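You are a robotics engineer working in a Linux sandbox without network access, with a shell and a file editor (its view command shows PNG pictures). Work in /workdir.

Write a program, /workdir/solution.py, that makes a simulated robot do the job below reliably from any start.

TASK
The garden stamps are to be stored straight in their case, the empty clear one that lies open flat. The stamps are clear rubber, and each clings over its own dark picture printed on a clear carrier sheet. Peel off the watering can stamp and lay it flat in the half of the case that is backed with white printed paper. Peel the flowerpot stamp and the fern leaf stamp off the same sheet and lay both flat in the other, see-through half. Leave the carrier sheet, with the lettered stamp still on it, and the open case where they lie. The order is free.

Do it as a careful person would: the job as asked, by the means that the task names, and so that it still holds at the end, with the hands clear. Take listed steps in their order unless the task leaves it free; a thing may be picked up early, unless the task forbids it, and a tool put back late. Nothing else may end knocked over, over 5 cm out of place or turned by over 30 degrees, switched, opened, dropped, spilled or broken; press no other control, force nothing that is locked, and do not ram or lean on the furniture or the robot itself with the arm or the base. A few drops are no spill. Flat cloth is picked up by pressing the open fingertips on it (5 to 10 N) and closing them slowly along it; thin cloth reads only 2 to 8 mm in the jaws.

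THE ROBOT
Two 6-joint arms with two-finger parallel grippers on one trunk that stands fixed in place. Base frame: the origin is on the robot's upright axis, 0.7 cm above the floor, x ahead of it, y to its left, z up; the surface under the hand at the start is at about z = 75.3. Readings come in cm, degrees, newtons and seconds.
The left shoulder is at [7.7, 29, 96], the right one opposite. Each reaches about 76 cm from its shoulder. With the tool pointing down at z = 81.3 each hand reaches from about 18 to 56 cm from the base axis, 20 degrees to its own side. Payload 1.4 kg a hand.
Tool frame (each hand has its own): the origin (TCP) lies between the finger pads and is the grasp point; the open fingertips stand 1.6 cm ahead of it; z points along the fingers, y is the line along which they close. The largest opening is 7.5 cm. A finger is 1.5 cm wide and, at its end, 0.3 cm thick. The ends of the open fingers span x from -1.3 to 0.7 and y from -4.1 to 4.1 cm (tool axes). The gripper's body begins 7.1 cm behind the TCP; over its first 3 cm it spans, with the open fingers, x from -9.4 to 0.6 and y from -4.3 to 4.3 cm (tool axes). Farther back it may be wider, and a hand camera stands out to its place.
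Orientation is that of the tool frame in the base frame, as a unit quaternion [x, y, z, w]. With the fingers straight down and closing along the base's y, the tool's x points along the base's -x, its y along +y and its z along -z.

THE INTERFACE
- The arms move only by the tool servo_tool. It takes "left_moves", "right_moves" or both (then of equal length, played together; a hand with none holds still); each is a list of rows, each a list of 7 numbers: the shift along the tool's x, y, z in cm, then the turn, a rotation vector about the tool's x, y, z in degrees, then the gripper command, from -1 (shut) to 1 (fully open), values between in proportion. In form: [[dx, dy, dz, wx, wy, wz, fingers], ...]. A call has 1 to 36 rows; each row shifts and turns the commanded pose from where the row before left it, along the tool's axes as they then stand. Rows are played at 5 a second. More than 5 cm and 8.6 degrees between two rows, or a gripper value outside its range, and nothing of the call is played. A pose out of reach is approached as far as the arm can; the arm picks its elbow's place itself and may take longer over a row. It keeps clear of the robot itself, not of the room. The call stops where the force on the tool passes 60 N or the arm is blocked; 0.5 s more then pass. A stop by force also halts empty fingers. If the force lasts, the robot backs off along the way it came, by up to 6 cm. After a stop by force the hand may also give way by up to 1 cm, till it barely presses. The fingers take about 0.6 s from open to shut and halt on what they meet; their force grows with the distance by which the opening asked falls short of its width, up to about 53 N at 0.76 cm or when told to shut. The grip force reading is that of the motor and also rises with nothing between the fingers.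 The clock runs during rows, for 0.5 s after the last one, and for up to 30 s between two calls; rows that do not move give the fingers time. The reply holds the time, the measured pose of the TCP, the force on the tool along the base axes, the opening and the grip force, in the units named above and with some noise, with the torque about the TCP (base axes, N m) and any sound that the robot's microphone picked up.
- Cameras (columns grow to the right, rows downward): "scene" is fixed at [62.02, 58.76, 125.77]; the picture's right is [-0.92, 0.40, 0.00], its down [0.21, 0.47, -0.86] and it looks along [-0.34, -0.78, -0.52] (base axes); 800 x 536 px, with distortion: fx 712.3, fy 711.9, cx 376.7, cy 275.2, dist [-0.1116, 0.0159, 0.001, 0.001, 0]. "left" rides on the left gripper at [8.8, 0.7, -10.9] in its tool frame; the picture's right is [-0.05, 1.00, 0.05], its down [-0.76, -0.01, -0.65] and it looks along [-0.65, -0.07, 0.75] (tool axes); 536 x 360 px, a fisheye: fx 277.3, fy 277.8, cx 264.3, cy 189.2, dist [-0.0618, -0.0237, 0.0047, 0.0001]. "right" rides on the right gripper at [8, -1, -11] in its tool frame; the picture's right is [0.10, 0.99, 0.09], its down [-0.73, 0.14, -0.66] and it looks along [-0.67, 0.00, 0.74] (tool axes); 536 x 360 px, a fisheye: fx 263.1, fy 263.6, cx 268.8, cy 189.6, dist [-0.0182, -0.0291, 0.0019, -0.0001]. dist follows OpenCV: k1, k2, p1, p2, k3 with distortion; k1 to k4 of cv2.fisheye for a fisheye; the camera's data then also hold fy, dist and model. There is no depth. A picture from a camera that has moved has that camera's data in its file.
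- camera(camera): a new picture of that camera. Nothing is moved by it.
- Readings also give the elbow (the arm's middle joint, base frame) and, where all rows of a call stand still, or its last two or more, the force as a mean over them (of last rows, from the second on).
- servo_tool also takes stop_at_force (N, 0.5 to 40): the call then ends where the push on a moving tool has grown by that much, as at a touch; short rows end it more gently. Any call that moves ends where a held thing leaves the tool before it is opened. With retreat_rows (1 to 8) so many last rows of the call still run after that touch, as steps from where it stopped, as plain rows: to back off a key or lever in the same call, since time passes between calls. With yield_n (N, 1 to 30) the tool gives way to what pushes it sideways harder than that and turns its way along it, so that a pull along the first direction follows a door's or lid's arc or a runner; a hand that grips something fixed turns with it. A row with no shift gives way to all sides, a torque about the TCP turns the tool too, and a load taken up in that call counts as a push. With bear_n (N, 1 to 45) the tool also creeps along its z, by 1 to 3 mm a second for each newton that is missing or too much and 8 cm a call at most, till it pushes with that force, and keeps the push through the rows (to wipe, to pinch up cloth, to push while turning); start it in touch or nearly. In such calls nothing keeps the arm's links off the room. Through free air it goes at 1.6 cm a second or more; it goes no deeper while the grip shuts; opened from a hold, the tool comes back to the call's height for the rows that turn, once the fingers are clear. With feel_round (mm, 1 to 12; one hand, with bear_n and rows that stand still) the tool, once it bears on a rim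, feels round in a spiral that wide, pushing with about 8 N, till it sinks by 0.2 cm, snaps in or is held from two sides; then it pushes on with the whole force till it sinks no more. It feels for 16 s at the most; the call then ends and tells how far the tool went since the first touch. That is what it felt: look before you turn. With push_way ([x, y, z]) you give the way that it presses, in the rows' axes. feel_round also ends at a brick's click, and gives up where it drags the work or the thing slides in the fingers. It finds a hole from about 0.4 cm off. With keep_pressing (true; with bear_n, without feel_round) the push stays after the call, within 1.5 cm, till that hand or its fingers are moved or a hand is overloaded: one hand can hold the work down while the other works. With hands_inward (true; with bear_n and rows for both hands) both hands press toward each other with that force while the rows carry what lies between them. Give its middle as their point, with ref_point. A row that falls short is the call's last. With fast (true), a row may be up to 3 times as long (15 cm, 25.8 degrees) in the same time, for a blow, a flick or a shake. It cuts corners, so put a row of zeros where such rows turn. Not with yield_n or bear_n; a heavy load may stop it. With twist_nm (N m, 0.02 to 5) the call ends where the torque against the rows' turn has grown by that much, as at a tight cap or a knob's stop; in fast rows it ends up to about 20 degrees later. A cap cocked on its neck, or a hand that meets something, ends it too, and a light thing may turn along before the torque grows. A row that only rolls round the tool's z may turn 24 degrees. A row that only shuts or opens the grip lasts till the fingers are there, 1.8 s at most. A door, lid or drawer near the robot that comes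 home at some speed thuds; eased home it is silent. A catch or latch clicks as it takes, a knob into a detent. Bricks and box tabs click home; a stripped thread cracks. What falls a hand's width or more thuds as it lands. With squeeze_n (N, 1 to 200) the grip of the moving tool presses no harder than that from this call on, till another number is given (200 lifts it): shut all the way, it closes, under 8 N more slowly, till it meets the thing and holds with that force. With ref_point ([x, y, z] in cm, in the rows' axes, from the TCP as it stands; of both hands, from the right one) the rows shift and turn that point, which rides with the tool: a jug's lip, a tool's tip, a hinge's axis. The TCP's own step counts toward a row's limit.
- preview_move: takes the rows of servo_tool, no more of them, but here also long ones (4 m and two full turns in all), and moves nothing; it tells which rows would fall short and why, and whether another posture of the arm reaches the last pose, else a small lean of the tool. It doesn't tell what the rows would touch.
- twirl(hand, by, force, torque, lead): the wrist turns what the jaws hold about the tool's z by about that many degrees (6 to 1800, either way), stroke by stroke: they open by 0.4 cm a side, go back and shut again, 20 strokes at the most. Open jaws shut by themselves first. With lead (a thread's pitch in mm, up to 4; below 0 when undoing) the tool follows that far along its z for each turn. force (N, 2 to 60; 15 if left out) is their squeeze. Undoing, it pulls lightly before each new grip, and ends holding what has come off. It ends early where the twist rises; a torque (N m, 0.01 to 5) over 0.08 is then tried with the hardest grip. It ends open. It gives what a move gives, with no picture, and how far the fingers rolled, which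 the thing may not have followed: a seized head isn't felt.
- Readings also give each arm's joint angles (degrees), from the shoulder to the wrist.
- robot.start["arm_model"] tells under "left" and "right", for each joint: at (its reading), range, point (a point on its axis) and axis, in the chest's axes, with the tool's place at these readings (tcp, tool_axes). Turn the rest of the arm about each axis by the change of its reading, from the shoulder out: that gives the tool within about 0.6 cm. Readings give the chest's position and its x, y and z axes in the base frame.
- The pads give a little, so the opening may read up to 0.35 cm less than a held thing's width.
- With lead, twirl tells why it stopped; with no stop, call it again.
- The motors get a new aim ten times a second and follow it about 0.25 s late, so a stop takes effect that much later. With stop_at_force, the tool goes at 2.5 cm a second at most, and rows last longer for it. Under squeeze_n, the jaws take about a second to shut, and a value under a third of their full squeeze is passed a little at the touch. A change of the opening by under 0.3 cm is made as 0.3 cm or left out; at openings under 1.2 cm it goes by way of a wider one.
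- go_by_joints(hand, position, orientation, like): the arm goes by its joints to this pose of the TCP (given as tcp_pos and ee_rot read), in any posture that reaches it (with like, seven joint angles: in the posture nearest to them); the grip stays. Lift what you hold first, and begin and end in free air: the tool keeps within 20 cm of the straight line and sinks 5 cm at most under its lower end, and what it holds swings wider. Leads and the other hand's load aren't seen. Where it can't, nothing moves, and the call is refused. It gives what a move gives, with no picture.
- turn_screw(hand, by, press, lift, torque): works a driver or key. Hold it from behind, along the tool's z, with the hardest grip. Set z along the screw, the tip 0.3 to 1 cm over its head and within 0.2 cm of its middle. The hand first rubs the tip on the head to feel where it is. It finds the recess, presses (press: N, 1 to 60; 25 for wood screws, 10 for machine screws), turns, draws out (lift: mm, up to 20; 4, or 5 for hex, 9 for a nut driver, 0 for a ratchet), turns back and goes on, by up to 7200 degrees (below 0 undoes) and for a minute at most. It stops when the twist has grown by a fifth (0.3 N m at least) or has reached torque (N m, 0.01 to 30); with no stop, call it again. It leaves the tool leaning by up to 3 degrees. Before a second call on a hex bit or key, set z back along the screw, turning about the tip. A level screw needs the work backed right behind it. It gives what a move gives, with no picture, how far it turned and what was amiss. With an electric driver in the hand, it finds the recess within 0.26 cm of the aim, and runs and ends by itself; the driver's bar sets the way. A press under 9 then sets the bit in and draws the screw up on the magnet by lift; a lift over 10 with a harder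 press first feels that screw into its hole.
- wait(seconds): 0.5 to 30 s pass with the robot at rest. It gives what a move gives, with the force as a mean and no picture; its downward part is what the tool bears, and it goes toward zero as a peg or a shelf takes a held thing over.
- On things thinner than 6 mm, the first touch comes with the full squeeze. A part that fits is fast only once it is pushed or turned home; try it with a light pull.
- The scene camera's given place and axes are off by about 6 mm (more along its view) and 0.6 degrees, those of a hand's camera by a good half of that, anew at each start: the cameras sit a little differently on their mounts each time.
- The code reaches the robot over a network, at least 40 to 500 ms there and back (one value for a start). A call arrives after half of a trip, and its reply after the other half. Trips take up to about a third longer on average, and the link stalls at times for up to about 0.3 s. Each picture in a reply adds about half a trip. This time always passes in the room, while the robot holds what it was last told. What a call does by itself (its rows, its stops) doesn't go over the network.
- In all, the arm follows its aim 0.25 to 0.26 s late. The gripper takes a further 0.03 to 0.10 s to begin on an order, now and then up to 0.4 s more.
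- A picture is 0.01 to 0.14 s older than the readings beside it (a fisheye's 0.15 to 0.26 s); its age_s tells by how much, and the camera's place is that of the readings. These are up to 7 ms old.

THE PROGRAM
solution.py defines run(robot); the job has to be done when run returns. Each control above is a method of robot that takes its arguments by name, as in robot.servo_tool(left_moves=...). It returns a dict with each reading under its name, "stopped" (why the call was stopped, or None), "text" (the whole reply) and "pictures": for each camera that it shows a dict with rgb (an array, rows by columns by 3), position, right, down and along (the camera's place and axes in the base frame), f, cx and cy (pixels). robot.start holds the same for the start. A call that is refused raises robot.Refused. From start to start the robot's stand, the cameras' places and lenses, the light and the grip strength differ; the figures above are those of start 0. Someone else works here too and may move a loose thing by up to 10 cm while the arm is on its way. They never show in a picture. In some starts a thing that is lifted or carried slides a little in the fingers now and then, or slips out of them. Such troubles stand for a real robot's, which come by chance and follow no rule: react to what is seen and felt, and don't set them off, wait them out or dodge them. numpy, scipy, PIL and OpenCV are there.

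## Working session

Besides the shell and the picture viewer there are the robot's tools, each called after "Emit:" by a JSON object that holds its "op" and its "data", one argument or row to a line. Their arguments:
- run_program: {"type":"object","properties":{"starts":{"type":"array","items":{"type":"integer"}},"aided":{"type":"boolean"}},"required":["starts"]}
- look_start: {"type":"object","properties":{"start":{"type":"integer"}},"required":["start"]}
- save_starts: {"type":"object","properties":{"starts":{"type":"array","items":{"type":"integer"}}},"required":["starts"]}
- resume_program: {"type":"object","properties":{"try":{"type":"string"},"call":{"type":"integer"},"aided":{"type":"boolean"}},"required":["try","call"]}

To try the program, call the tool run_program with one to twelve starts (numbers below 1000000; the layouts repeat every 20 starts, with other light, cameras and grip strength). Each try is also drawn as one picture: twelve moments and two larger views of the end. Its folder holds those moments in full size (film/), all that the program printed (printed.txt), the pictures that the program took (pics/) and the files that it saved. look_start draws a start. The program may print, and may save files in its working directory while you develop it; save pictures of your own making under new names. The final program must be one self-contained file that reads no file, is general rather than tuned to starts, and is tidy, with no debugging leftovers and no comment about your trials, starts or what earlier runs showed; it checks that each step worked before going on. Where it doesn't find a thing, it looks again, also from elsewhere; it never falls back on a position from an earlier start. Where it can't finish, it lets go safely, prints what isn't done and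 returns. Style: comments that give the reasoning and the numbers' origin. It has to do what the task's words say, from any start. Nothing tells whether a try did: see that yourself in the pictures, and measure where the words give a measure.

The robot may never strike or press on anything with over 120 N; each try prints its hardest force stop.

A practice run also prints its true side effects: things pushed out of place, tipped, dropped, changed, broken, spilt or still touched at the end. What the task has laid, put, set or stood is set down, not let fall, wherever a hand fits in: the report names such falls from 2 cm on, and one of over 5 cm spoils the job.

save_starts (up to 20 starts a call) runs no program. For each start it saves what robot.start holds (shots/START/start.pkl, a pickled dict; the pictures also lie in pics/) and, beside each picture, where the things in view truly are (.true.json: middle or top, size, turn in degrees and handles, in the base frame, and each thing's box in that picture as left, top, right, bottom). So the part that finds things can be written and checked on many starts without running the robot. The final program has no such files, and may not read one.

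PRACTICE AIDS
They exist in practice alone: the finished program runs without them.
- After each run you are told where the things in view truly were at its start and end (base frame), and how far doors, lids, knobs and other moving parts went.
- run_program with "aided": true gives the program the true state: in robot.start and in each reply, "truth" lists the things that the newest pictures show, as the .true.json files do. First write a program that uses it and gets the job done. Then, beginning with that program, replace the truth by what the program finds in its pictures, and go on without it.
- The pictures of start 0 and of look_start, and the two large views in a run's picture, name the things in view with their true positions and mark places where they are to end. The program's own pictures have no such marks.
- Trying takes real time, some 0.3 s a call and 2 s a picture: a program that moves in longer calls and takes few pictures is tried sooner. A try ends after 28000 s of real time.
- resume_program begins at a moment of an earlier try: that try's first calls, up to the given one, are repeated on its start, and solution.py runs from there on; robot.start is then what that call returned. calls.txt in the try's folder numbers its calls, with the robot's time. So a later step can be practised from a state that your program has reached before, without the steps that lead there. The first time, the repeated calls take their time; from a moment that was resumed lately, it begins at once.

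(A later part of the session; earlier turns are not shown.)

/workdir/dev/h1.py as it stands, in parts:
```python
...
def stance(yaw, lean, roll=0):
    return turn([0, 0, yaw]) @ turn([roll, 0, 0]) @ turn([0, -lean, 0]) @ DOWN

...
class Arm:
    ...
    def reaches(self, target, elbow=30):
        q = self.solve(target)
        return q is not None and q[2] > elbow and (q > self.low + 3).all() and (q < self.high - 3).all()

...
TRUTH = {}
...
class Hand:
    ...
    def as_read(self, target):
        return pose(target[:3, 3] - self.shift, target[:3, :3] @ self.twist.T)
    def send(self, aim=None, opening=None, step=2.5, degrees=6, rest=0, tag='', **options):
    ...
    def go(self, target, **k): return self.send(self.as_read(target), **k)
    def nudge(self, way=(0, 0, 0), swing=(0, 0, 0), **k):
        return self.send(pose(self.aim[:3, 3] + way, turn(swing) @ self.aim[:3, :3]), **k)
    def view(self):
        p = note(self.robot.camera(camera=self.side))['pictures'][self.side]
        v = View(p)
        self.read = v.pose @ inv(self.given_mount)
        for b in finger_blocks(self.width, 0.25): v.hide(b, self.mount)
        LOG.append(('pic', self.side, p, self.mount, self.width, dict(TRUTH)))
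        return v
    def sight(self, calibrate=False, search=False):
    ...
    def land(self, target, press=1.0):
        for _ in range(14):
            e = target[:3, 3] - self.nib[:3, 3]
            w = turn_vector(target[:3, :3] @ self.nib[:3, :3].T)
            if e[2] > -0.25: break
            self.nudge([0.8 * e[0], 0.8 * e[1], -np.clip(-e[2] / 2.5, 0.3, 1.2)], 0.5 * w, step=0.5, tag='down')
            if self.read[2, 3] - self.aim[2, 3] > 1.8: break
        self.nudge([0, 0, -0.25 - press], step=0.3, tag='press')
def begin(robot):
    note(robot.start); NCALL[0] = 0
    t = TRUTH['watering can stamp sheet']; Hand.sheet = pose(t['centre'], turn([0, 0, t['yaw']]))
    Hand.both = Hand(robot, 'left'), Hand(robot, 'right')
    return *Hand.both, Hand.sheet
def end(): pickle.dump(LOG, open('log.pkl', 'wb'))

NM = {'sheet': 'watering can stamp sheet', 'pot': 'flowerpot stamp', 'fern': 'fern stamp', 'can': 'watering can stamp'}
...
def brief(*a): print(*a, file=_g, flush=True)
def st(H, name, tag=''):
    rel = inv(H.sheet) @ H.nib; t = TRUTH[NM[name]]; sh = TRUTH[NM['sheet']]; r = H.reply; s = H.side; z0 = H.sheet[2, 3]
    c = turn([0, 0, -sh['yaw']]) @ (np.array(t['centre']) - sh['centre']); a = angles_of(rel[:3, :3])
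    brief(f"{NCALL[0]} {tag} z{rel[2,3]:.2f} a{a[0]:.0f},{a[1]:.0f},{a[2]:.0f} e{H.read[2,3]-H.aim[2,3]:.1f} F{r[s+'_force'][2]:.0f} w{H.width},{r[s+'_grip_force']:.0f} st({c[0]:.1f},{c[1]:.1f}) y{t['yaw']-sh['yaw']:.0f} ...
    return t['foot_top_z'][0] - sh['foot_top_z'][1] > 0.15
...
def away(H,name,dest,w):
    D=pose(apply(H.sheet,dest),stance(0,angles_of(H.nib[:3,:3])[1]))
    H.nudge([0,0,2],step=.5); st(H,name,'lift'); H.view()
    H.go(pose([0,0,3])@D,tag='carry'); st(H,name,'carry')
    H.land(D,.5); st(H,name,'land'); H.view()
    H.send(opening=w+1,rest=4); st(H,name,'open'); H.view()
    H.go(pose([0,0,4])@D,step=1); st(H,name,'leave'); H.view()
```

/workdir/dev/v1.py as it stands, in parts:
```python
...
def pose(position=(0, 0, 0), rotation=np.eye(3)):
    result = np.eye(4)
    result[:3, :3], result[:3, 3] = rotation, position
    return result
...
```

```bash
cd /workdir && cat dev/h1.py && python3 - <<'E'
s=open('solution.py').read()
i=s.rfind('def run')
print(s[i-1500:])
E
cat dev/geo.py dev/mont.py dev/t3.py
```

```text
DOWN = np.diag([-1.0, 1.0, -1.0])
def stance(yaw, lean, roll=0):
    return turn([0, 0, yaw]) @ turn([roll, 0, 0]) @ turn([0, -lean, 0]) @ DOWN

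def finger_shift(view, mount, width):
    def silhouette(shift, side, pixels):
        wedge = [(x, side * (width / 2 + y), z) for z, xs, ys in ((0, (0, -1.08), (0.035, 0.3)), (-2.4, (0.06, -3.3), (0.035, 0.69))) for x in xs for y in ys]
        corners = view.pixels(wedge, pose(shift) @ mount)
        hull = corners[cv2.convexHull(np.float32(corners), returnPoints=False)[:, 0]]
        sides = np.roll(hull, -1, axis=0) - hull
        normals = sides[:, ::-1] * [1, -1] / np.linalg.norm(sides, axis=1)[:, None]
        outside = (pixels @ normals.T - (hull * normals).sum(axis=1)).max(axis=-1)
        return cv2.GaussianBlur(np.clip(0.5 - outside, 0, 1), (0, 0), 0.9)
    tips = np.array([[0, width / 2, 0], [0, -width / 2, 0]])
    seen, patches = view.pixels(tips, mount), []
    for side, tip in zip((1, -1), seen):
        u, v = np.int32(tip.round())
        pixels = np.dstack(np.meshgrid(np.arange(u - 16, u + 17), np.arange(v - 8, v + 22)))
        score = cv2.matchTemplate(view.grey[v - 33:v + 47, u - 41:u + 42], np.float32(-silhouette(np.zeros(3), side, pixels)), cv2.TM_CCOEFF_NORMED)
        offset = np.array(cv2.minMaxLoc(score)[3]) - 25
        tip += offset
        patches.append((side, pixels + offset))
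    def misfit(shift):
        errors = []
        for side, pixels in patches:
            grey = view.grey[pixels[..., 1], pixels[..., 0]].ravel()
            inside = silhouette(shift, side, pixels).ravel()
            terms = np.c_[inside, 1 - inside, (1 - inside)[:, None] * (pixels - pixels.mean(axis=(0, 1))).reshape(-1, 2)]
            levels = np.linalg.lstsq(terms, grey, rcond=None)[0]
            errors.append((terms @ levels - grey) / max(levels[1] - levels[0], 1))
        return np.concatenate(errors)
    rough = least_squares(lambda s: (view.pixels(tips, pose(s) @ mount) - seen).ravel(), np.zeros(3)).x
    fit = least_squares(misfit, rough, loss='soft_l1', f_scale=0.1, max_nfev=20)
    return fit.x, float(fit.fun.std())

class Arm:
    JOINTS = [0, 1, 3, 4, 5, 6]
    def __init__(self, start, side):
        model = start['arm_model'][side]
        chest = pose(start['chest position'], np.array(start['chest axes']).T)
        self.zero = np.array(model['at'])[self.JOINTS]
        self.low, self.high = np.array(model['range'])[self.JOINTS].T
        self.points = apply(chest, model['point'])[self.JOINTS]
        self.axes = np.array(model['axis'])[self.JOINTS] @ chest[:3, :3].T
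        self.nib = chest @ pose(model['tcp'], np.array(model['tool_axes']).T) @ pose(NIB)
    def forward(self, angles):
        frame, points, axes = np.eye(4), [], []
        for point, axis, rotation in zip(self.points, self.axes, turn(self.axes * (angles - self.zero)[:, None])):
            points.append(apply(frame, point)); axes.append(frame[:3, :3] @ axis)
            frame = frame @ pose(point - rotation @ point, rotation)
        nib = frame @ self.nib
        return nib, np.vstack([np.cross(axes, nib[:3, 3] - points).T, np.transpose(axes)])
    def solve(self, target):
        angles = np.array([30.0, 50, 70, 40, 90, 0])
        weight = np.array([1, 1, 1, 20, 20, 20])
        for _ in range(30):
            nib, jacobian = self.forward(angles)
            error = weight * np.r_[target[:3, 3] - nib[:3, 3], np.radians(turn_vector(target[:3, :3] @ nib[:3, :3].T))]
            if np.linalg.norm(error) < 0.005:
                return angles
            j = jacobian * weight[:, None]
            step = np.degrees(np.linalg.solve(j.T @ j + 0.2 * np.eye(6), j.T @ error))
            angles = np.clip(angles + step * min(1, 25 / abs(step).max()), self.low, self.high)
        return None
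    def reaches(self, target, elbow=30):
        q = self.solve(target)
        return q is not None and q[2] > elbow and (q > self.low + 3).all() and (q < self.high - 3).all()

import pickle
LOG = []
_f = open('say.txt', 'w')
np.set_printoptions(precision=2, suppress=True, linewidth=220)
def say(*a): print(*a, file=_f, flush=True)
TRUTH = {}
NCALL = [0]
def note(r):
    NCALL[0] += 1
    for t in r.get('truth') or []: TRUTH[t['name']] = t
    return r
def tr(*names):
    N = {'sheet': 'watering can stamp sheet', 'pot': 'flowerpot stamp', 'fern': 'fern stamp', 'can': 'watering can stamp', 'ty': 'thank-you stamp'}
    say('       ', *[f"{n} {TRUTH[N[n]]['centre']} y{TRUTH[N[n]].get('yaw')} t{TRUTH[N[n]].get('tilt')} {TRUTH[N[n]].get('foot_top_z')};" for n in names if N[n] in TRUTH])
def angles_of(R):
    a = Rotation.from_matrix(R @ DOWN).as_euler('ZXY', degrees=True); return np.array([a[0], -a[2], a[1]]).round(1)

class Hand:
    def __init__(self, robot, side):
        self.robot, self.side = robot, side
        self.arm = Arm(robot.start, side)
        self.take(robot.start)
        self.aim = self.read.copy()
        self.mount = inv(self.read) @ View(robot.start['pictures'][side]).pose
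        self.given_mount = self.mount.copy()
        self.opening = 7.5
        self.shift, self.twist = np.zeros(3), np.eye(3)
    def take(self, reply):
        s = self.side; self.reply = reply
        self.read = pose(reply[s + '_tcp_pos'], Rotation.from_quat(reply[s + '_ee_rot']).as_matrix()) @ pose(NIB)
        self.width = reply[s + '_gripper_width']
    @property
    def nib(self):
        return pose(self.read[:3, 3] + self.shift, self.read[:3, :3] @ self.twist)
    def as_read(self, target):
        return pose(target[:3, 3] - self.shift, target[:3, :3] @ self.twist.T)
    def send(self, aim=None, opening=None, step=2.5, degrees=6, rest=0, tag='', **options):
        aim = self.aim if aim is None else aim
        if opening is not None: self.opening = opening
        grip = float(np.clip(self.opening / 3.75 - 1, -1, 1))
        way, swing = aim[:3, 3] - self.aim[:3, 3], turn_vector(self.aim[:3, :3].T @ aim[:3, :3])
        n = int(np.clip(np.ceil(max(np.linalg.norm(way) / step, np.linalg.norm(swing) / degrees)), 1, 36 - rest))
        path = [pose(self.aim[:3, 3] + way * i / n, self.aim[:3, :3] @ turn(swing * i / n)) @ pose(-NIB) for i in range(n + 1)]
        steps = [inv(a) @ b for a, b in zip(path, path[1:])]
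        rows = [[*s[:3, 3].tolist(), *turn_vector(s[:3, :3]).tolist(), grip] for s in steps] + [[0] * 6 + [grip]] * rest
        if not self.arm.reaches(aim, 20): say('UNREACHABLE')
        r = note(self.robot.servo_tool(**{self.side + '_moves': rows}, **options))
        self.aim = aim.copy(); s = self.side
        for h in Hand.both:
            h.take(r)
            if 'commanded pose is now' in (r['stopped'] or ''): h.aim = h.read.copy()
        rel = inv(self.sheet) @ self.nib
        say(f"{NCALL[0]:3d} {s[0]} {tag} {rel[:3,3]}{angles_of(rel[:3,:3])} e{self.read[:3,3]-aim[:3,3]} F{r[s+'_force']} g{self.width},{r[s+'_grip_force']}", r['stopped'] or '', r.get('sound', ''))
        LOG.append(('move', s, tag, aim, {k: v for k, v in r.items() if k != 'pictures'}))
        return r
    def go(self, target, **k): return self.send(self.as_read(target), **k)
    def nudge(self, way=(0, 0, 0), swing=(0, 0, 0), **k):
        return self.send(pose(self.aim[:3, 3] + way, turn(swing) @ self.aim[:3, :3]), **k)
    def view(self):
        p = note(self.robot.camera(camera=self.side))['pictures'][self.side]
        v = View(p)
        self.read = v.pose @ inv(self.given_mount)
        for b in finger_blocks(self.width, 0.25): v.hide(b, self.mount)
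        LOG.append(('pic', self.side, p, self.mount, self.width, dict(TRUTH)))
        return v
    def sight(self, calibrate=False, search=False):
        v = self.view()
        if calibrate:
            x, e = finger_shift(v, self.mount, self.width); say('calib', x, round(e, 3)); self.mount = pose(x) @ self.mount
        cam = inv(self.sheet) @ self.nib @ self.mount
        if search or calibrate: cam = search_sheet(v, cam, 5, (-6, 0, 6), (.9, 1, 1.1))[0][1]
        cam, m, C = fit_sheet(v, cam)
        nib = self.sheet @ cam @ inv(self.mount); rel = inv(self.sheet) @ nib
        say(f"{NCALL[0]:3d} {self.side[0]} SEE {m:.2f} {rel[:3,3]}{angles_of(rel[:3,:3])} change", nib[:3, 3] - self.nib[:3, 3], turn_vector(nib[:3, :3] @ self.nib[:3, :3].T))
        if m > 0.7: self.shift, self.twist = nib[:3, 3] - self.read[:3, 3], self.read[:3, :3].T @ nib[:3, :3]
    def land(self, target, press=1.0):
        for _ in range(14):
            e = target[:3, 3] - self.nib[:3, 3]
            w = turn_vector(target[:3, :3] @ self.nib[:3, :3].T)
            if e[2] > -0.25: break
            self.nudge([0.8 * e[0], 0.8 * e[1], -np.clip(-e[2] / 2.5, 0.3, 1.2)], 0.5 * w, step=0.5, tag='down')
            if self.read[2, 3] - self.aim[2, 3] > 1.8: break
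        self.nudge([0, 0, -0.25 - press], step=0.3, tag='press')
def begin(robot):
    note(robot.start); NCALL[0] = 0
    t = TRUTH['watering can stamp sheet']; Hand.sheet = pose(t['centre'], turn([0, 0, t['yaw']]))
    Hand.both = Hand(robot, 'left'), Hand(robot, 'right')
    return *Hand.both, Hand.sheet
def end(): pickle.dump(LOG, open('log.pkl', 'wb'))

NM = {'sheet': 'watering can stamp sheet', 'pot': 'flowerpot stamp', 'fern': 'fern stamp', 'can': 'watering can stamp'}
_g = open('brief.txt', 'w')
def brief(*a): print(*a, file=_g, flush=True)
def st(H, name, tag=''):
    rel = inv(H.sheet) @ H.nib; t = TRUTH[NM[name]]; sh = TRUTH[NM['sheet']]; r = H.reply; s = H.side; z0 = H.sheet[2, 3]
    c = turn([0, 0, -sh['yaw']]) @ (np.array(t['centre']) - sh['centre']); a = angles_of(rel[:3, :3])
    brief(f"{NCALL[0]} {tag} z{rel[2,3]:.2f} a{a[0]:.0f},{a[1]:.0f},{a[2]:.0f} e{H.read[2,3]-H.aim[2,3]:.1f} F{r[s+'_force'][2]:.0f} w{H.width},{r[s+'_grip_force']:.0f} st({c[0]:.1f},{c[1]:.1f}) y{t['yaw']-sh['yaw']:.0f} t{t['tilt']} {t['foot_top_z'][0]-z0:.1f}-{t['foot_top_z'][1]-z0:.1f} sh{sh['foot_top_z'][1]-z0:.1f}", 'STOP' if r['stopped'] else '')
    return t['foot_top_z'][0] - sh['foot_top_z'][1] > 0.15
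def setup(robot):
    L,R,S=begin(robot)
    R.go(pose([32,-28,92],stance(0,0)))
    L.go(S@pose([3,1,6],stance(0,14)),rest=2); L.sight(calibrate=True)
    L.go(pose([36,25,88],stance(0,10)))
    R.go(S@pose([3,-1,6],stance(0,14)),rest=2); R.sight(calibrate=True)
    R.go(S@pose([-3,-16,8],stance(0,10)))
    return L,R,S
def hold(H,T):
    H.go(pose([0,0,3.5])@T,opening=0,rest=2,squeeze_n=10); H.sight(); H.land(T,1.5)
def repress(H): H.nudge([0,0,min(0,H.read[2,3]-H.aim[2,3]-2)],step=.4)
def trial(H,O,name,x,y,yaw,lean,w,sq,steps,label,pre=()):
    brief('==',name,label,'lean',lean,'sq',sq)
    T=H.sheet@pose([x,y,0],stance(yaw,lean)); repress(O)
    H.go(pose([0,0,3])@T,opening=min(7.5,w+1.4),rest=2); H.sight()
    H.land(T,.8)
    H.send(opening=w-.8,rest=10,squeeze_n=sq); st(H,name,'close')
    for up,sw in pre: H.nudge([0,0,up],sw,step=.15,degrees=1); st(H,name,'pre')
    H.nudge([0,0,1.5],step=.3); st(H,name)
    for up,sw in steps:
        r=H.nudge([0,0,up],sw,step=.15,degrees=1,rest=20 if 'slow' in label else 0); ok=st(H,name)
        if ok or r['stopped'] or H.nib[2,3]-H.sheet[2,3]>1.5: break
    H.view()
    return ok
def away(H,name,dest,w):
    D=pose(apply(H.sheet,dest),stance(0,angles_of(H.nib[:3,:3])[1]))
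    H.nudge([0,0,2],step=.5); st(H,name,'lift'); H.view()
    H.go(pose([0,0,3])@D,tag='carry'); st(H,name,'carry')
    H.land(D,.5); st(H,name,'land'); H.view()
    H.send(opening=w+1,rest=4); st(H,name,'open'); H.view()
    H.go(pose([0,0,4])@D,step=1); st(H,name,'leave'); H.view()
,S=begin(robot)
    R.go(pose([32,-28,92],stance(0,0)))
    L.go(S@pose([3,1,6],stance(0,14)),rest=2); L.sight(calibrate=True)
    L.go(pose([36,25,88],stance(0,10)))
    R.go(S@pose([3,-1,6],stance(0,14)),rest=2); R.sight(calibrate=True)
    R.go(S@pose([-3,-16,8],stance(0,10)))
    return L,R,S
def hold(H,T):
    H.go(pose([0,0,3.5])@T,opening=0,rest=2,squeeze_n=10); H.sight(); H.land(T,1.5)
def repress(H): H.nudge([0,0,min(0,H.read[2,3]-H.aim[2,3]-2)],step=.4)
def trial(H,O,name,x,y,yaw,lean,w,sq,steps,label,pre=()):
    brief('==',name,label,'lean',lean,'sq',sq)
    T=H.sheet@pose([x,y,0],stance(yaw,lean)); repress(O)
    H.go(pose([0,0,3])@T,opening=min(7.5,w+1.4),rest=2); H.sight()
    H.land(T,.8)
    H.send(opening=w-.8,rest=10,squeeze_n=sq); st(H,name,'close')
    for up,sw in pre: H.nudge([0,0,up],sw,step=.15,degrees=1); st(H,name,'pre')
    H.nudge([0,0,1.5],step=.3); st(H,name)
    for up,sw in steps:
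        r=H.nudge([0,0,up],sw,step=.15,degrees=1,rest=20 if 'slow' in label else 0); ok=st(H,name)
        if ok or r['stopped'] or H.nib[2,3]-H.sheet[2,3]>1.5: break
    H.view()
    return ok
def away(H,name,dest,w):
    D=pose(apply(H.sheet,dest),stance(0,angles_of(H.nib[:3,:3])[1]))
    H.nudge([0,0,2],step=.5); st(H,name,'lift'); H.view()
    H.go(pose([0,0,3])@D,tag='carry'); st(H,name,'carry')
    H.land(D,.5); st(H,name,'land'); H.view()
    H.send(opening=w+1,rest=4); st(H,name,'open'); H.view()
    H.go(pose([0,0,4])@D,step=1); st(H,name,'leave'); H.view()
def run(robot):
    L,R,S=setup(robot)
    T=S@pose([-3.2,2.3,0],stance(0,15,-25)); hold(L,T)
    UP=[(.5,(0,0,0))]*7; SL=[(.9,(0,0,0))]+[(.3,(0,0,0))]*7
    A=[(10,200,SL,'slow'),(10,200,UP,'twist',[(0,(0,0,6))]*2+[(0,(0,0,-12))]*2+[(0,(0,0,12))])]
    for a in A:
        if trial(R,L,'pot',-2.6,-5.8,0,a[0],3.0,*a[1:]): away(R,'pot',[-20,-8,0],3.0); break
    L.go(pose([0,0,4])@T,step=1); L.go(S@pose([-3,16,8],stance(0,10)),opening=5,squeeze_n=200)
    hold(R,S@pose([-2.3,-2.5,0],stance(0,15,25)))
    for a in A[::-1]:
        if trial(L,R,'can',-1.3,5,0,a[0],3.3,*a[1:]): away(L,'can',[-18,6.5,0],3.3); break
    end()

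import pickle,json,numpy as np,cv2
from scipy.spatial.transform import Rotation as Rot
np.set_printoptions(precision=2,suppress=True,linewidth=200)
def rv(v): return Rot.from_rotvec(v,degrees=True).as_matrix()
def vr(R): return Rot.from_matrix(R).as_rotvec(degrees=True)
def campose(p):
    R=np.array([p['right'],p['down'],p['along']]).T
    u,_,v=np.linalg.svd(R); return u@v,np.array(p['position'],float)
def projc(p,X):
    x,y,z=X[...,0],X[...,1],X[...,2]; k=p['dist']
    if p['model']=='fisheye':
        r=np.hypot(x,y)+1e-12; t=np.arctan2(r,z); t2=t*t
        s=t*(1+t2*(k[0]+t2*(k[1]+t2*(k[2]+t2*k[3]))))/r; u,v=x*s,y*s
        bad=t>1.25
    else:
        z=np.maximum(z,1e-6);x,y=x/z,y/z; r2=x*x+y*y; s=1+r2*(k[0]+r2*(k[1]+r2*k[4]))
        u=x*s+2*k[2]*x*y+k[3]*(r2+2*x*x); v=y*s+k[2]*(r2+2*y*y)+2*k[3]*x*y
        bad=r2>1.5
    o=np.stack([u*p['f']+p['cx'],v*p['fy']+p['cy']],-1); o[bad]=-1000
    return o
def proj(p,X,pose=None):
    R,t=pose or campose(p); return projc(p,(X-t)@R)
def grid(x0,x1,y0,y1,res,z=0):
    # rows = x, cols = y
    xs=np.arange(x0,x1+1e-6,res);ys=np.arange(y0,y1+1e-6,res)
    X,Y=np.meshgrid(xs,ys,indexing='ij'); return np.stack([X,Y,X*0+z],-1)
def warp(p,G,pose=None,img=None,interp=cv2.INTER_LINEAR):
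    uv=proj(p,G,pose).astype(np.float32)
    return cv2.remap(p['rgb'] if img is None else img,uv[...,0],uv[...,1],interp)
def truth(s):
    T={}
    for c in ['scene','left','right']:
        for t in json.load(open(f'/workdir/shots/{s}/pics/000_{c}.true.json'))['things']: T[t['name']]=t
    return T
def start(s): return pickle.load(open(f'/workdir/shots/{s}/start.pkl','rb'))
def loadpic(f):
    p=json.load(open(f[:-4]+'.json')); p['rgb']=cv2.imread(f)[...,::-1].copy(); return p
SH='watering can stamp sheet'
import sys,cv2,numpy as np,glob
# mont.py out cols scale crop(x0,y0,x1,y1|-) files...
out,cols,sc,crop=sys.argv[1],int(sys.argv[2]),float(sys.argv[3]),sys.argv[4]
ims=[]
for f in sys.argv[5:]:
    a=cv2.imread(f)
    if crop!='-':
        x0,y0,x1,y1=map(int,crop.split(','));a=a[y0:y1,x0:x1]
    a=cv2.resize(a,None,fx=sc,fy=sc,interpolation=cv2.INTER_CUBIC if sc>1 else cv2.INTER_AREA)
    if ims and a.shape!=ims[0].shape: a=cv2.resize(a,ims[0].shape[1::-1],interpolation=cv2.INTER_AREA)
    a=np.clip(a*(235/max(np.percentile(a,99),60)),0,255).astype(np.uint8)
    cv2.putText(a,f.split('/')[-1][:-4],(3,12),0,0.45,(0,255,255),1); ims.append(a)
while len(ims)%cols: ims.append(ims[0]*0)
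cv2.imwrite(out,np.vstack([np.hstack(ims[i:i+cols]) for i in range(0,len(ims),cols)]))
from v1 import *
import pickle,sys
np.set_printoptions(precision=2,suppress=True,linewidth=200)
L=pickle.load(open(sys.argv[1]+'/log.pkl','rb')); a,b=int(sys.argv[2]),int(sys.argv[3]); SH='watering can stamp sheet'; ims=[]
for i,l in enumerate(L,1):
    if l[0]=='move': last=l[-1]
    if l[0]=='pic' and a<=i<=b:
        _,h,p,M,w,T=l; v=View(p)
        for k in finger_blocks(w,.25): v.hide(k,M)
        S=pose(T[SH]['centre'],turn([0,0,T[SH]['yaw']])); c=search_sheet(v,inv(S)@v.pose,4,(-4,0,4),(.9,1,1.1))[0][1]
        c,m,C=fit_sheet(v,c); n=c@inv(M); e=Rotation.from_matrix(n[:3,:3]@np.diag([-1.,1,-1])).as_euler('ZXY',degrees=True)
        o='left' if h=='right' else 'right'
        print(i,'%.2f'%m,n[:3,3],e.round(1),w,'other',last[o+'_tcp_pos'],last[o+'_force'])
        u,vv=np.int32(v.pixels([0,0,0],M)); im=cv2.resize(p['rgb'][vv-40:vv+40,u-70:u+70,::-1],None,fx=3,fy=3,interpolation=cv2.INTER_CUBIC); im=np.clip(im*(220/np.percentile(im,97)),0,255).astype(np.uint8); cv2.putText(im,str(i),(3,14),0,.5,(0,255,255)); ims.append(im)
while len(ims)%3: ims.append(ims[0]*0)
cv2.imwrite('/workdir/dev/m.png',np.vstack([np.hstack(ims[i:i+3]) for i in range(0,len(ims),3)]))
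```

View /workdir/start0/pics/000_scene.png

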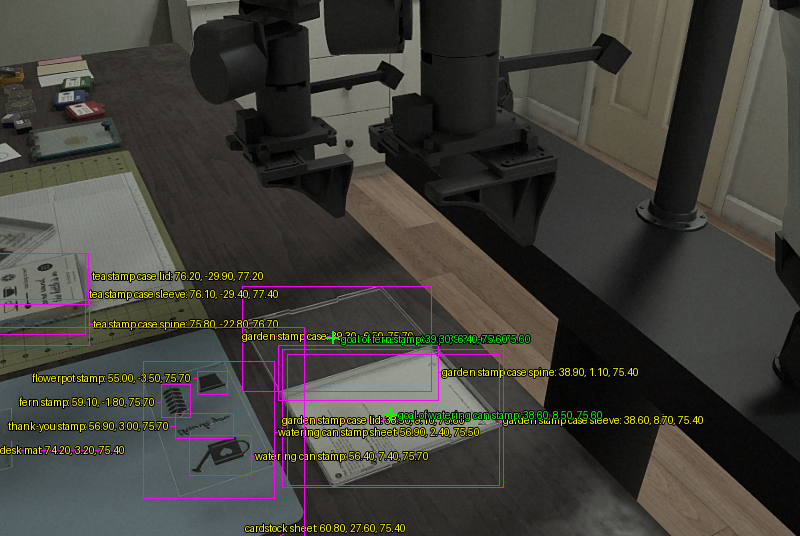

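```bash
cd /workdir && ls runs/008_start8 runs/008_start8/pics runs/008_start8/film && cat runs/008_start8/brief.txt && cat dev/t1.py dev/t2.py dev/t4.py dev/lay.py | head -120; nproc
```

```text
runs/008_start8:
brief.txt
calls.txt
film
film.png
log.pkl
pics
printed.txt
say.txt
solution.py

runs/008_start8/film:
00_0s.png
01_19s.png
02_30s.png
03_47s.png
04_64s.png
05_80s.png
06_91s.png
07_109s.png
08_129s.png
09_151s.png
10_168s.png
11_195s.png

runs/008_start8/pics:
000_left.json
000_left.png
000_right.json
000_right.png
000_scene.json
000_scene.png
003_left.json
003_left.png
008_right.json
008_right.png
012_left.json
012_left.png
024_right.json
024_right.png
046_right.json
046_right.png
050_right.json
050_right.png
073_right.json
073_right.png
076_right.json
076_right.png
085_right.json
085_right.png
088_right.json
088_right.png
090_right.json
090_right.png
095_right.json
095_right.png
106_left.json
106_left.png
125_left.json
125_left.png
128_left.json
128_left.png
137_left.json
137_left.png
139_left.json
139_left.png
141_left.json
141_left.png
== pot slow lean 10 sq 200
27 close z-0.19 a-0,10,-0 e1.5 F5 w3.0,44 st(-2.2,-5.8) y0 t0 0.0-0.3 sh0.0 
28  z-0.07 a-0,10,-0 e0.2 F0 w3.0,43 st(-2.2,-5.9) y0 t0 0.0-0.3 sh0.0 
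29  z0.01 a0,10,-0 e-0.7 F-3 w3.0,43 st(-2.2,-5.9) y0 t0 0.0-0.3 sh0.0 
30  z0.04 a0,10,-0 e-0.9 F-4 w3.0,44 st(-2.2,-5.8) y0 t0 0.0-0.3 sh0.0 
31  z0.06 a0,10,-0 e-1.2 F-5 w3.0,42 st(-2.2,-5.9) y0 t0 0.0-0.3 sh0.0 
32  z0.10 a-0,10,-1 e-1.5 F-6 w3.0,43 st(-2.2,-5.8) y0 t0 0.0-0.4 sh0.0 
33  z0.76 a-0,9,-2 e0.0 F0 w2.18,0 st(-2.2,-5.9) y0 t0 0.0-0.3 sh0.0 STOP
== pot twist lean 10 sq 200
46 close z-0.18 a0,10,0 e1.3 F5 w3.01,44 st(-2.2,-5.9) y0 t0 0.0-0.3 sh0.0 
47 pre z-0.18 a1,10,0 e1.3 F5 w3.01,44 st(-2.2,-5.9) y0 t0 0.0-0.3 sh0.0 
48 pre z-0.19 a11,10,-0 e1.3 F3 w2.24,3 st(-2.3,-5.9) y8 t9 0.1-1.3 sh0.0 
49 pre z-0.21 a1,10,-0 e1.3 F7 w2.23,3 st(-2.4,-6.0) y-2 t9 0.0-1.3 sh0.0 
50 pre z-0.20 a-11,9,-0 e1.3 F7 w2.23,3 st(-2.5,-6.1) y-13 t10 0.1-1.4 sh0.0 
51 pre z-0.18 a-1,10,-0 e1.3 F5 w2.24,3 st(-2.4,-6.0) y-3 t9 0.1-1.4 sh0.0 
52  z-0.07 a-1,10,-0 e-0.1 F0 w2.24,3 st(-2.4,-6.0) y-3 t9 0.1-1.4 sh0.0 
53  z-0.01 a-0,9,-0 e-0.5 F-2 w2.25,4 st(-2.6,-6.2) y-3 t10 0.1-1.4 sh0.0 
54  z0.13 a-0,9,-1 e-0.8 F-3 w2.25,4 st(-2.8,-6.2) y-3 t10 0.2-1.5 sh0.0 
56 lift z2.16 a-0,9,-1 e-0.8 F-3 w2.25,4 st(-2.9,-6.2) y-3 t10 2.2-3.5 sh0.0 
58 carry z2.80 a-1,8,-1 e-0.2 F-1 w2.25,4 st(-19.5,-8.0) y-3 t11 2.9-4.2 sh0.0 
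64 land z-0.04 a-1,9,-1 e0.9 F3 w2.24,3 st(-19.5,-8.1) y-3 t11 0.1-1.5 sh0.0 
66 open z-0.01 a-1,9,-1 e0.9 F4 w4.05,0 st(-19.5,-7.8) y-2 t2 0.1-0.4 sh0.0 
68 leave z3.90 a-1,8,-1 e-0.1 F-2 w4.05,0 st(-19.5,-7.8) y-2 t2 0.1-0.4 sh0.0 
== can twist lean 10 sq 200
89 close z0.09 a0,10,0 e1.2 F4 w3.35,45 st(-0.2,5.0) y0 t0 0.0-0.3 sh0.0 
90 pre z0.07 a1,10,0 e1.2 F5 w3.35,46 st(-0.2,5.0) y0 t0 0.0-0.3 sh0.0 
91 pre z0.06 a11,10,-0 e1.2 F5 w2.53,3 st(-0.2,5.1) y6 t7 0.0-1.6 sh0.0 
92 pre z0.04 a0,10,-0 e1.2 F6 w2.53,3 st(-0.4,4.9) y-4 t7 0.0-1.7 sh0.1 
93 pre z0.08 a-12,10,-0 e1.2 F5 w2.53,3 st(-0.1,4.5) y-17 t7 0.0-1.7 sh0.1 
94 pre z0.08 a-1,9,0 e1.2 F4 w2.53,2 st(-0.5,4.9) y-6 t7 0.0-1.7 sh0.1 
95  z0.15 a-1,9,0 e-0.2 F0 w2.53,3 st(-0.5,4.9) y-5 t7 0.0-1.7 sh0.1 
96  z0.19 a-0,9,0 e-0.7 F-1 w2.53,3 st(-0.7,5.0) y-5 t7 0.0-1.7 sh0.1 
97  z0.45 a-0,9,0 e-0.9 F-1 w2.53,3 st(-0.8,5.0) y-5 t7 0.3-2.0 sh0.1 
99 lift z2.31 a-0,9,0 e-1.0 F-3 w2.53,3 st(-1.0,5.1) y-5 t7 2.1-3.8 sh0.1 
101 carry z2.60 a-1,9,1 e-0.4 F-1 w2.53,3 st(-16.8,6.8) y-6 t6 2.4-4.1 sh0.1 
107 land z0.12 a-1,9,0 e0.8 F9 w2.53,3 st(-17.0,6.9) y-5 t7 0.0-1.7 sh0.1 
109 open z0.25 a-1,9,1 e0.9 F2 w4.34,0 st(-17.1,6.8) y-4 t0 0.1-0.4 sh0.1 
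111 leave z3.33 a-1,9,1 e-0.7 F-2 w4.34,0 st(-17.1,6.8) y-4 t0 0.1-0.4 sh0.1 
from v1 import *
import pickle,glob,time
np.set_printoptions(precision=2,suppress=True,linewidth=200)
FX=pickle.load(open('fx.pkl','rb')); SH='watering can stamp sheet'; out=[]
for f in sorted(glob.glob('../runs/004_*/log.pkl')):
    for tag,h,p,st,T in pickle.load(open(f,'rb')):
        t0=time.time(); v=View(p); M=FX[f,h]
        for b in finger_blocks(st[h+'_gripper_width'],0.25): v.hide(b,M)
        S=pose(T[SH]['centre'],turn([0,0,T[SH]['yaw']])); cam=inv(S)@v.pose
        sc,c=search_sheet(v,cam,4,(-4,0,4),(.9,1,1.1))[0]
        c,m,C=fit_sheet(v,c)
        nib=c@inv(M); rd=inv(S)@pose(st[h+'_tcp_pos'],Rotation.from_quat(st[h+'_ee_rot']).as_matrix())@pose(NIB)
        out.append((f,h,tag,nib,rd,m,st))
        if '28' in f or '15' in f: print(f[12:20],h[0],tag.ljust(8),'%.2f %.2f'%(sc,m),'nib',nib[:3,3],'d',nib[:3,3]-rd[:3,3],'rot',turn_vector(nib[:3,:3]@rd[:3,:3].T),'sd',np.sqrt(np.diag(C))[2:5] if C is not None else None,'%.1fs'%(time.time()-t0))
pickle.dump(out,open('t1.pkl','wb'))
for tag in('touch-8','touch0','touch12','press','touch25','touch35','touch40'):
    print(tag,np.array([o[3][2,3] for o in out if o[2]==tag]),np.array([o[5] for o in out if o[2]==tag]))
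from v1 import *
from kin import Kin
import pickle
np.set_printoptions(precision=2,suppress=True,linewidth=200)
O=pickle.load(open('t1.pkl','rb')); d=pickle.load(open('../shots/0/start.pkl','rb'))
for f in sorted({o[0] for o in O}):
    for h in('right','left'):
        K=Kin(d,h); S=[o for o in O if o[0]==f and o[1]==h and o[5]>.8]
        rd=[pose(o[6][h+'_tcp_pos'],Rotation.from_quat(o[6][h+'_ee_rot']).as_matrix()) for o in S]
        Q=[K.ik(r[:3,3],r[:3,:3],np.array(o[6][h+'_joint angles'])[[0,1,3,4,5,6]])[0] for o,r in zip(S,rd)]
        fkerr=max(np.linalg.norm(K.fk(np.array(o[6][h+'_joint angles'])[[0,1,3,4,5,6]])[0]-r[:3,3]) for o,r in zip(S,rd))
        Sh=rd[0]@pose(NIB)@inv(S[0][4])
        def res(x,jw):
            r=[]
            for o,q in zip(S,Q):
                A=pose(*K.fk(q+x[7:])[:2])@pose(NIB)@pose(x[:3],turn(x[3:6])); B=Sh@pose([0,0,0],turn([0,0,x[6]]))@o[3]
                r.append(np.r_[A[:3,3]-B[:3,3],.3*turn_vector(A[:3,:3]@B[:3,:3].T)])
            return np.r_[np.ravel(r),x[:6]*.02,x[6]*.3,x[7:]*jw]
        for jw in(10,.1):
            o=least_squares(res,np.zeros(13),args=(jw,)); R=o.fun[:-13].reshape(-1,6)
            print(f[12:19],h[0],o.x[:6].round(1),o.x[7:].round(1) if jw<1 else '','rms',np.sqrt((R**2).mean(0))/[1,1,1,.3,.3,.3])
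import pickle,numpy as np,os
os.chdir('/tmp'); exec(open('/workdir/dev/v1.py').read()+open('/workdir/dev/h1.py').read())
st=pickle.load(open('/workdir/shots/8/start.pkl','rb')); D=[];T=[]
for f,n in(('005_start8',99),('006_start8',33)):
  for l in pickle.load(open(f'/workdir/runs/{f}/log.pkl','rb'))[:n]:
    if l[0]!='move':continue
    _,s,tag,aim,r=l; A=Arm(st,s); q=np.array(r[s+'_joint angles'])[A.JOINTS]; J=A.forward(q)[1]
    R=A.forward(q)[0][:3,:3]; F=np.array(r[s+'_force']); M=np.array(r[s+'_moment'])+np.cross(-R@NIB/100,F)
    D.append(q-A.solve(aim));T.append(J.T@np.r_[F/100,M])
D=np.array(D);T=np.array(T)
for j in range(6): print(j,'K',np.polyfit(np.radians(D[:,j]),T[:,j],1),'corr %.2f'%np.corrcoef(D[:,j],T[:,j])[0,1],'range',np.percentile(D[:,j],[10,90]))
import json,pickle,numpy as np
for s in range(20):
    T={}
    for c in ['scene','left','right']:
        for t in json.load(open(f'shots/{s}/pics/000_{c}.true.json'))['things']: T[t['name']]=t
    d=pickle.load(open(f'shots/{s}/start.pkl','rb'))
    def f(n):
        t=T.get(n)
        if not t: return 'NA'
        return f"{t.get('centre',t.get('top'))}{t['size'][:2]}y{t['yaw']:.0f}".replace(' ','')
    print(s,'sheet',f('watering can stamp sheet'),'can',f('watering can stamp'),'pot',f('flowerpot stamp'),'fern',f('fern stamp'),'ty',f('thank-you stamp'))
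    print('    cover',f('garden stamp case cover tray'),'base',f('garden stamp case base tray'),'cam',d['pictures']['scene']['position'], 'mat',f('desk mat'))
2
```

```bash
cd /workdir && python3 - <<'E'
import pickle,numpy as np
L=pickle.load(open('runs/008_start8/log.pkl','rb'))
for i,l in enumerate(L,1):
    if l[0]=='move' and (45<=i<=52 or 88<=i<=95):
        s=l[1]; r=l[-1]; o='left' if s=='right' else 'right'
        T={t['name']:t for t in r['truth']}
        print(i,r['t'],r[s+'_moment'],r[s+'_force'],r[o+'_force'],[(T[n]['centre'],T[n]['yaw']) for n in ('desk mat','watering can stamp sheet') if n in T])
print(T['desk mat']); print(L[46][-1]['text'])
E
cat dev/v1.py dev/h1.py > solution.py; cat >> solution.py <<'E'
def best_lean(H,p,yaw=0,lo=10):
    for lean in range(lo,52,2):
        if all(H.arm.reaches(H.as_read(H.sheet@pose([*p,z],stance(yaw+dy,lean))),26) for z in (-1.5,3.5) for dy in (0,12*(1 if H.side=='right' else -1))): return lean
def run(robot):
    L,R,S=begin(robot)
    R.go(pose([32,-28,92],stance(0,0)))
    L.go(S@pose([3,9,6],stance(0,best_lean(L,(5,9),0,14))),rest=2); L.sight(calibrate=True)
    L.go(pose([36,25,88],stance(0,10)))
    R.go(S@pose([3,-9,6],stance(0,best_lean(R,(5,-9),0,14))),rest=2); R.sight(calibrate=True)
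    for H,name,x,y,w,dest in ((R,'pot',-2.4,-5.8,3.0,[-20,-8,0]),(R,'fern',1.9,-4.4,5.6,[-14,-8,0]),(L,'can',-1.1,5,3.3,[-18,6.5,0])):
        lean=best_lean(H,(x,y)); brief('==',name,lean); sg=1 if H is R else -1
        if H is L: R.go(pose([32,-28,92],stance(0,0)))
        T=S@pose([x,y,0],stance(0,lean))
        H.go(pose([0,0,3.5])@T,opening=min(7.5,w+1.4),rest=2); H.sight()
        H.land(T,.8)
        H.send(opening=w-.8,rest=10,squeeze_n=200); st(H,name,'close')
        for k in range(6):
            if H.width<w-.5: break
            H.nudge([0,0,0],[0,0,3*sg],degrees=1); st(H,name,'tw'); brief('   sheet',TRUTH[NM['sheet']]['centre'],TRUTH[NM['sheet']]['yaw'],H.reply[H.side+'_moment'])
        H.view()
        H.nudge([0,0,2.5],step=.3); st(H,name)
        away(H,name,dest,w)
    end()
E
```

```text
45 85.6 [0.0, 0.1, -0.03] [-1.7, -0.9, 5.8] [-3.0, 4.0, 10.2] [([61.9, 0.9, 75.6], -89.0), ([44.6, 0.5, 75.7], 1.0)]
46 88.8 [0.11, 0.16, 0.01] [-0.9, -0.9, 4.7] [-4.2, 3.3, 9.7] [([62.0, 0.9, 75.6], -89.0), ([44.7, 0.5, 75.7], 1.0)]
47 91.1 [-0.11, 0.09, -0.86] [-0.6, 0.2, 5.0] [-3.7, 4.0, 10.0] [([62.0, 0.8, 75.6], -89.0), ([44.7, 0.5, 75.7], 1.0)]
48 93.3 [-0.11, 0.1, -0.12] [-4.1, -3.7, 3.4] [-3.9, 3.6, 8.2] [([62.1, 1.0, 75.6], -88.0), ([44.8, 0.4, 75.7], 2.0)]
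49 96.8 [0.09, 0.08, 0.08] [-0.4, -1.5, 6.7] [-3.7, 3.4, 9.1] [([62.1, 1.0, 75.6], -88.0), ([44.8, 0.4, 75.7], 2.0)]
50 100.2 [0.07, 0.13, 0.06] [1.5, -0.9, 7.0] [-2.7, 2.9, 9.0] [([62.1, 1.0, 75.6], -88.0), ([44.8, 0.4, 75.7], 2.0)]
51 103.7 [-0.06, 0.11, -0.03] [-0.7, -1.2, 5.1] [-4.3, 3.1, 8.8] [([62.1, 1.0, 75.6], -88.0), ([44.8, 0.4, 75.7], 2.0)]
52 105.5 [0.04, 0.04, 0.01] [-0.5, -1.6, 0.4] [-2.7, 3.5, 9.5] [([62.1, 0.9, 75.6], -88.0), ([44.8, 0.4, 75.7], 2.0)]
88 153.6 [-0.01, 0.0, -0.01] [-4.7, 3.3, 4.3] [-4.5, -3.9, 9.7] [([62.2, 0.9, 75.6], -88.0), ([44.9, 0.4, 75.7], 2.0)]
89 156.8 [-0.06, 0.04, 0.13] [-4.6, 3.7, 4.0] [-4.7, -4.4, 10.1] [([62.2, 1.0, 75.6], -88.0), ([44.9, 0.4, 75.7], 2.0)]
90 159.3 [-0.2, 0.1, -0.76] [-3.9, 4.6, 5.3] [-6.3, -4.8, 10.4] [([62.2, 1.0, 75.6], -88.0), ([44.9, 0.4, 75.7], 2.0)]
91 161.5 [-0.12, -0.03, -0.09] [1.1, -0.9, 5.0] [-4.5, -4.8, 10.0] [([62.2, 1.0, 75.6], -88.0), ([44.9, 0.4, 75.7], 2.0)]
92 165.0 [0.03, 0.11, 0.03] [-2.8, 2.3, 5.8] [-4.7, -4.2, 9.8] [([62.2, 1.0, 75.6], -88.0), ([44.9, 0.4, 75.7], 2.0)]
93 168.4 [0.03, 0.08, 0.03] [-3.1, 1.8, 5.0] [-4.9, -5.4, 9.8] [([62.2, 1.0, 75.6], -88.0), ([44.9, 0.4, 75.7], 2.0)]
94 171.9 [-0.17, 0.01, -0.13] [-1.5, 2.3, 4.5] [-4.5, -4.5, 8.9] [([62.2, 1.0, 75.6], -88.0), ([45.0, 0.4, 75.7], 2.0)]
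95 173.7 [-0.05, 0.06, -0.04] [1.6, -1.4, 0.4] [-4.6, -3.9, 10.1] [([62.3, 1.0, 75.6], -88.0), ([45.0, 0.4, 75.7], 2.0)]
{'name': 'desk mat', 'centre': [62.3, 1.0, 75.6], 'size': [32.0, 45.0, 0.2], 'yaw': -88.0, 'tilt': 0, 'foot_top_z': [75.5, 75.7]}
t: 91.1
left_tcp_pos: [41.78, 2.96, 77.38]
left_ee_rot: [-0.048, 0.958, -0.261, 0.114]
left_force: [-3.7, 4.0, 10.0]
left_moment: [0.11, 0.07, 0.02]
left_gripper_width: 0.0
left_grip_force: 0.1
left_joint angles: [26.9, 39.7, 0.0, 108.3, 4.5, 71.0, 37.4]
left_elbow: [22.79, 21.49, 116.3]
right_tcp_pos: [42.05, -3.66, 77.8]
right_ee_rot: [0.0, 0.993, 0.032, 0.117]
right_force: [-0.6, 0.2, 5.0]
right_moment: [-0.11, 0.09, -0.86]
right_gripper_width: 3.01
right_grip_force: 44.2
right_joint angles: [34.6, 45.2, 0.0, 88.1, 33.5, 94.5, 34.1]
right_elbow: [23.1, -18.18, 114.61]
right joints allow a turn about the tool's z of: [90.0, -20.0]
chest position: [-0.02, 0.0, 95.99]
chest axes: [[1.0, 0.0, 0.0002], [0.0, 1.0, -0.0001], [-0.0002, 0.0001, 1.0]]
```

Emit:
{"op": "run_program", "data": {
  "starts": [8,2],
  "aided": true
}}

```text
start 8: the program ran to its end; ended at 135 s after 93 calls; force stops 0; side effects: none; picture: runs/009_start8/film.png
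truly, at the start (base frame, cm): watering can stamp middle [44.1, 6.1, 75.8], turned 1.0 degrees; garden stamp case cover tray top [26.4, 7.8, 75.8], turned -89.0 degrees; flowerpot stamp middle [42.4, -4.7, 75.8], turned 1.0 degrees; garden stamp case base tray top [26.6, -7.1, 75.8], turned -89.0 degrees; fern stamp middle [46.6, -3.3, 75.8], turned 1.0 degrees; garden stamp case lid middle [26.4, 8.4, 75.7], turned to 90.0 degrees (shut 0.0, open 90.0); garden stamp case sleeve middle [26.4, 7.9, 75.5], turned to -0.0 degrees (shut 0.0, open 5.0); garden stamp case middle [26.6, -7.3, 75.8], turned -89.0 degrees; garden stamp case spine middle [26.5, 0.4, 75.6], turned to 90.0 degrees (shut 0.0, open 90.0); thank-you stamp middle [44.5, 1.7, 75.8], turned 1.0 degrees; watering can stamp sheet middle [44.5, 1.1, 75.7], turned 1.0 degrees; tea stamp case spine middle [62.6, -24.7, 76.8], turned to -0.0 degrees (shut 0.0, open 90.0); tea stamp case sleeve middle [62.7, -31.4, 77.5], turned to -0.0 degrees (shut 0.0, open 5.0); tea stamp case lid middle [62.7, -31.8, 77.3], turned to -0.0 degrees (shut 0.0, open 90.0); cardstock sheet middle [49.1, 26.2, 75.5], its own corners [[40.3, 32.9, 75.5], [39.8, 20.2, 75.5], [57.9, 19.5, 75.5], [58.4, 32.1, 75.5]], 100% lying open; tea stamp case middle [62.7, -31.5, 76.4], turned -89.0 degrees
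truly, at the end (base frame, cm): watering can stamp middle [44.6, 7.0, 75.9], turned -3.0 degrees; garden stamp case cover tray top [26.3, 9.5, 75.8], turned -89.0 degrees; flowerpot stamp middle [25.5, -6.4, 75.9], turned -1.0 degrees; garden stamp case base tray top [26.6, -5.4, 75.8], turned -89.0 degrees; fern stamp middle [46.5, -2.5, 75.9], turned -3.0 degrees; garden stamp case lid middle [26.3, 10.2, 75.7], turned to 90.0 degrees (shut 0.0, open 90.0); garden stamp case sleeve middle [26.3, 9.7, 75.5], turned to -0.0 degrees (shut 0.0, open 5.0); garden stamp case spine middle [26.4, 2.1, 75.6], turned to 90.0 degrees (shut 0.0, open 90.0); garden stamp case middle [26.6, -5.5, 75.8], turned -89.0 degrees; thank-you stamp middle [44.6, 2.6, 75.9], turned -3.0 degrees; watering can stamp sheet middle [44.6, 2.0, 75.7], turned -3.0 degrees; cardstock sheet middle [49.1, 26.2, 75.5], its own corners [[40.3, 32.9, 75.5], [39.8, 20.2, 75.5], [57.9, 19.5, 75.5], [58.4, 32.1, 75.5]], 100% lying open; tea stamp case spine middle [62.6, -24.8, 76.8], turned to -0.0 degrees (shut 0.0, open 90.0); grid paper pad middle [55.0, -45.9, 75.9], turned -89.0 degrees; tea stamp case sleeve middle [62.7, -31.4, 77.5], turned to -0.0 degrees (shut 0.0, open 5.0); tea stamp case lid middle [62.7, -31.9, 77.3], turned to -0.0 degrees (shut 0.0, open 90.0)
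truly, parts that move: garden stamp case lid turns from 0 (shut) to 90 (open) degrees: 90 at the start, 90 to 90 on the way, 90 at the end; garden stamp case sleeve turns from 0 (shut) to 5 (open) degrees: -0 at the start, -0 to -0 on the way, -0 at the end; garden stamp case spine turns from 0 (shut) to 90 (open) degrees: 90 at the start, 90 to 90 on the way, 90 at the end; tea stamp case spine turns from 0 (shut) to 90 (open) degrees: -0 at the start, -0 to -0 on the way, -0 at the end; tea stamp case sleeve turns from 0 (shut) to 5 (open) degrees: -0 at the start, -0 to -0 on the way, -0 at the end; tea stamp case lid turns from 0 (shut) to 90 (open) degrees: -0 at the start, -0 to -0 on the way, -0 at the end; butterfly stamp case spine turns from 0 (shut) to 90 (open) degrees: 0 at the start, 0 to 0 on the way, 0 at the end; snowflake stamp case spine turns from 0 (shut) to 90 (open) degrees: 0 at the start, 0 to 0 on the way, 0 at the end

start 2: the program ran to its end; ended at 122 s after 89 calls; force stops 0; side effects: none; picture: runs/009_start2/film.png
truly, at the start (base frame, cm): watering can stamp middle [62.1, 8.3, 76.1], turned 5.0 degrees; garden stamp case cover tray top [44.3, 8.8, 76.1], turned -85.0 degrees; flowerpot stamp middle [61.0, -2.6, 76.1], turned 5.0 degrees; garden stamp case base tray top [45.5, -6.1, 76.1], turned -85.0 degrees; fern stamp middle [65.2, -0.9, 76.1], turned 5.0 degrees; garden stamp case lid middle [44.2, 9.4, 76.0], turned to 90.0 degrees (shut 0.0, open 90.0); garden stamp case sleeve middle [44.3, 8.9, 75.8], turned to -0.0 degrees (shut 0.0, open 5.0); garden stamp case middle [45.5, -6.2, 76.1], turned -85.0 degrees; garden stamp case spine middle [44.9, 1.4, 75.9], turned to 90.0 degrees (shut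 0.0, open 90.0); thank-you stamp middle [62.7, 3.9, 76.1], turned 5.0 degrees; watering can stamp sheet middle [62.8, 3.3, 76.0], turned 5.0 degrees; cardstock sheet middle [65.8, 28.7, 75.8], its own corners [[56.6, 34.8, 75.8], [56.9, 22.1, 75.8], [75.0, 22.5, 75.8], [74.6, 35.2, 75.8]], 100% lying open
truly, at the end (base frame, cm): watering can stamp middle [62.1, 7.5, 76.1], turned 2.0 degrees; garden stamp case cover tray top [44.9, 8.9, 76.1], turned -85.0 degrees; flowerpot stamp middle [61.6, -4.0, 76.2], turned 5.0 degrees; garden stamp case base tray top [46.2, -5.9, 76.1], turned -85.0 degrees; fern stamp middle [65.7, -2.3, 76.1], turned 5.0 degrees; garden stamp case lid middle [44.8, 9.6, 76.0], turned to 90.0 degrees (shut 0.0, open 90.0); garden stamp case sleeve middle [44.9, 9.1, 75.8], turned to -0.0 degrees (shut 0.0, open 5.0); garden stamp case spine middle [45.6, 1.6, 75.9], turned to 90.0 degrees (shut 0.0, open 90.0); garden stamp case middle [46.3, -6.0, 76.1], turned -85.0 degrees; thank-you stamp middle [63.3, 2.5, 76.2], turned 5.0 degrees; watering can stamp sheet middle [63.3, 1.9, 76.0], turned 5.0 degrees; cardstock sheet middle [65.8, 28.7, 75.8], its own corners [[56.6, 34.8, 75.8], [56.9, 22.1, 75.8], [75.0, 22.5, 75.8], [74.6, 35.2, 75.8]], 100% lying open; desk mat middle [80.6, 3.3, 75.9], turned -85.0 degrees; cardstock sheet middle [65.0, 44.1, 75.8], its own corners [[55.3, 49.4, 75.8], [56.8, 36.8, 75.8], [74.8, 38.9, 75.8], [73.3, 51.5, 75.8]], 100% lying open; moth stamp middle [86.3, -2.5, 76.1], turned -88.0 degrees
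truly, parts that move: garden stamp case lid turns from 0 (shut) to 90 (open) degrees: 90 at the start, 90 to 90 on the way, 90 at the end; garden stamp case sleeve turns from 0 (shut) to 5 (open) degrees: -0 at the start, -0 to -0 on the way, -0 at the end; garden stamp case spine turns from 0 (shut) to 90 (open) degrees: 90 at the start, 90 to 90 on the way, 90 at the end; tea stamp case spine turns from 0 (shut) to 90 (open) degrees: -0 at the start, -0 to -0 on the way, -0 at the end
```

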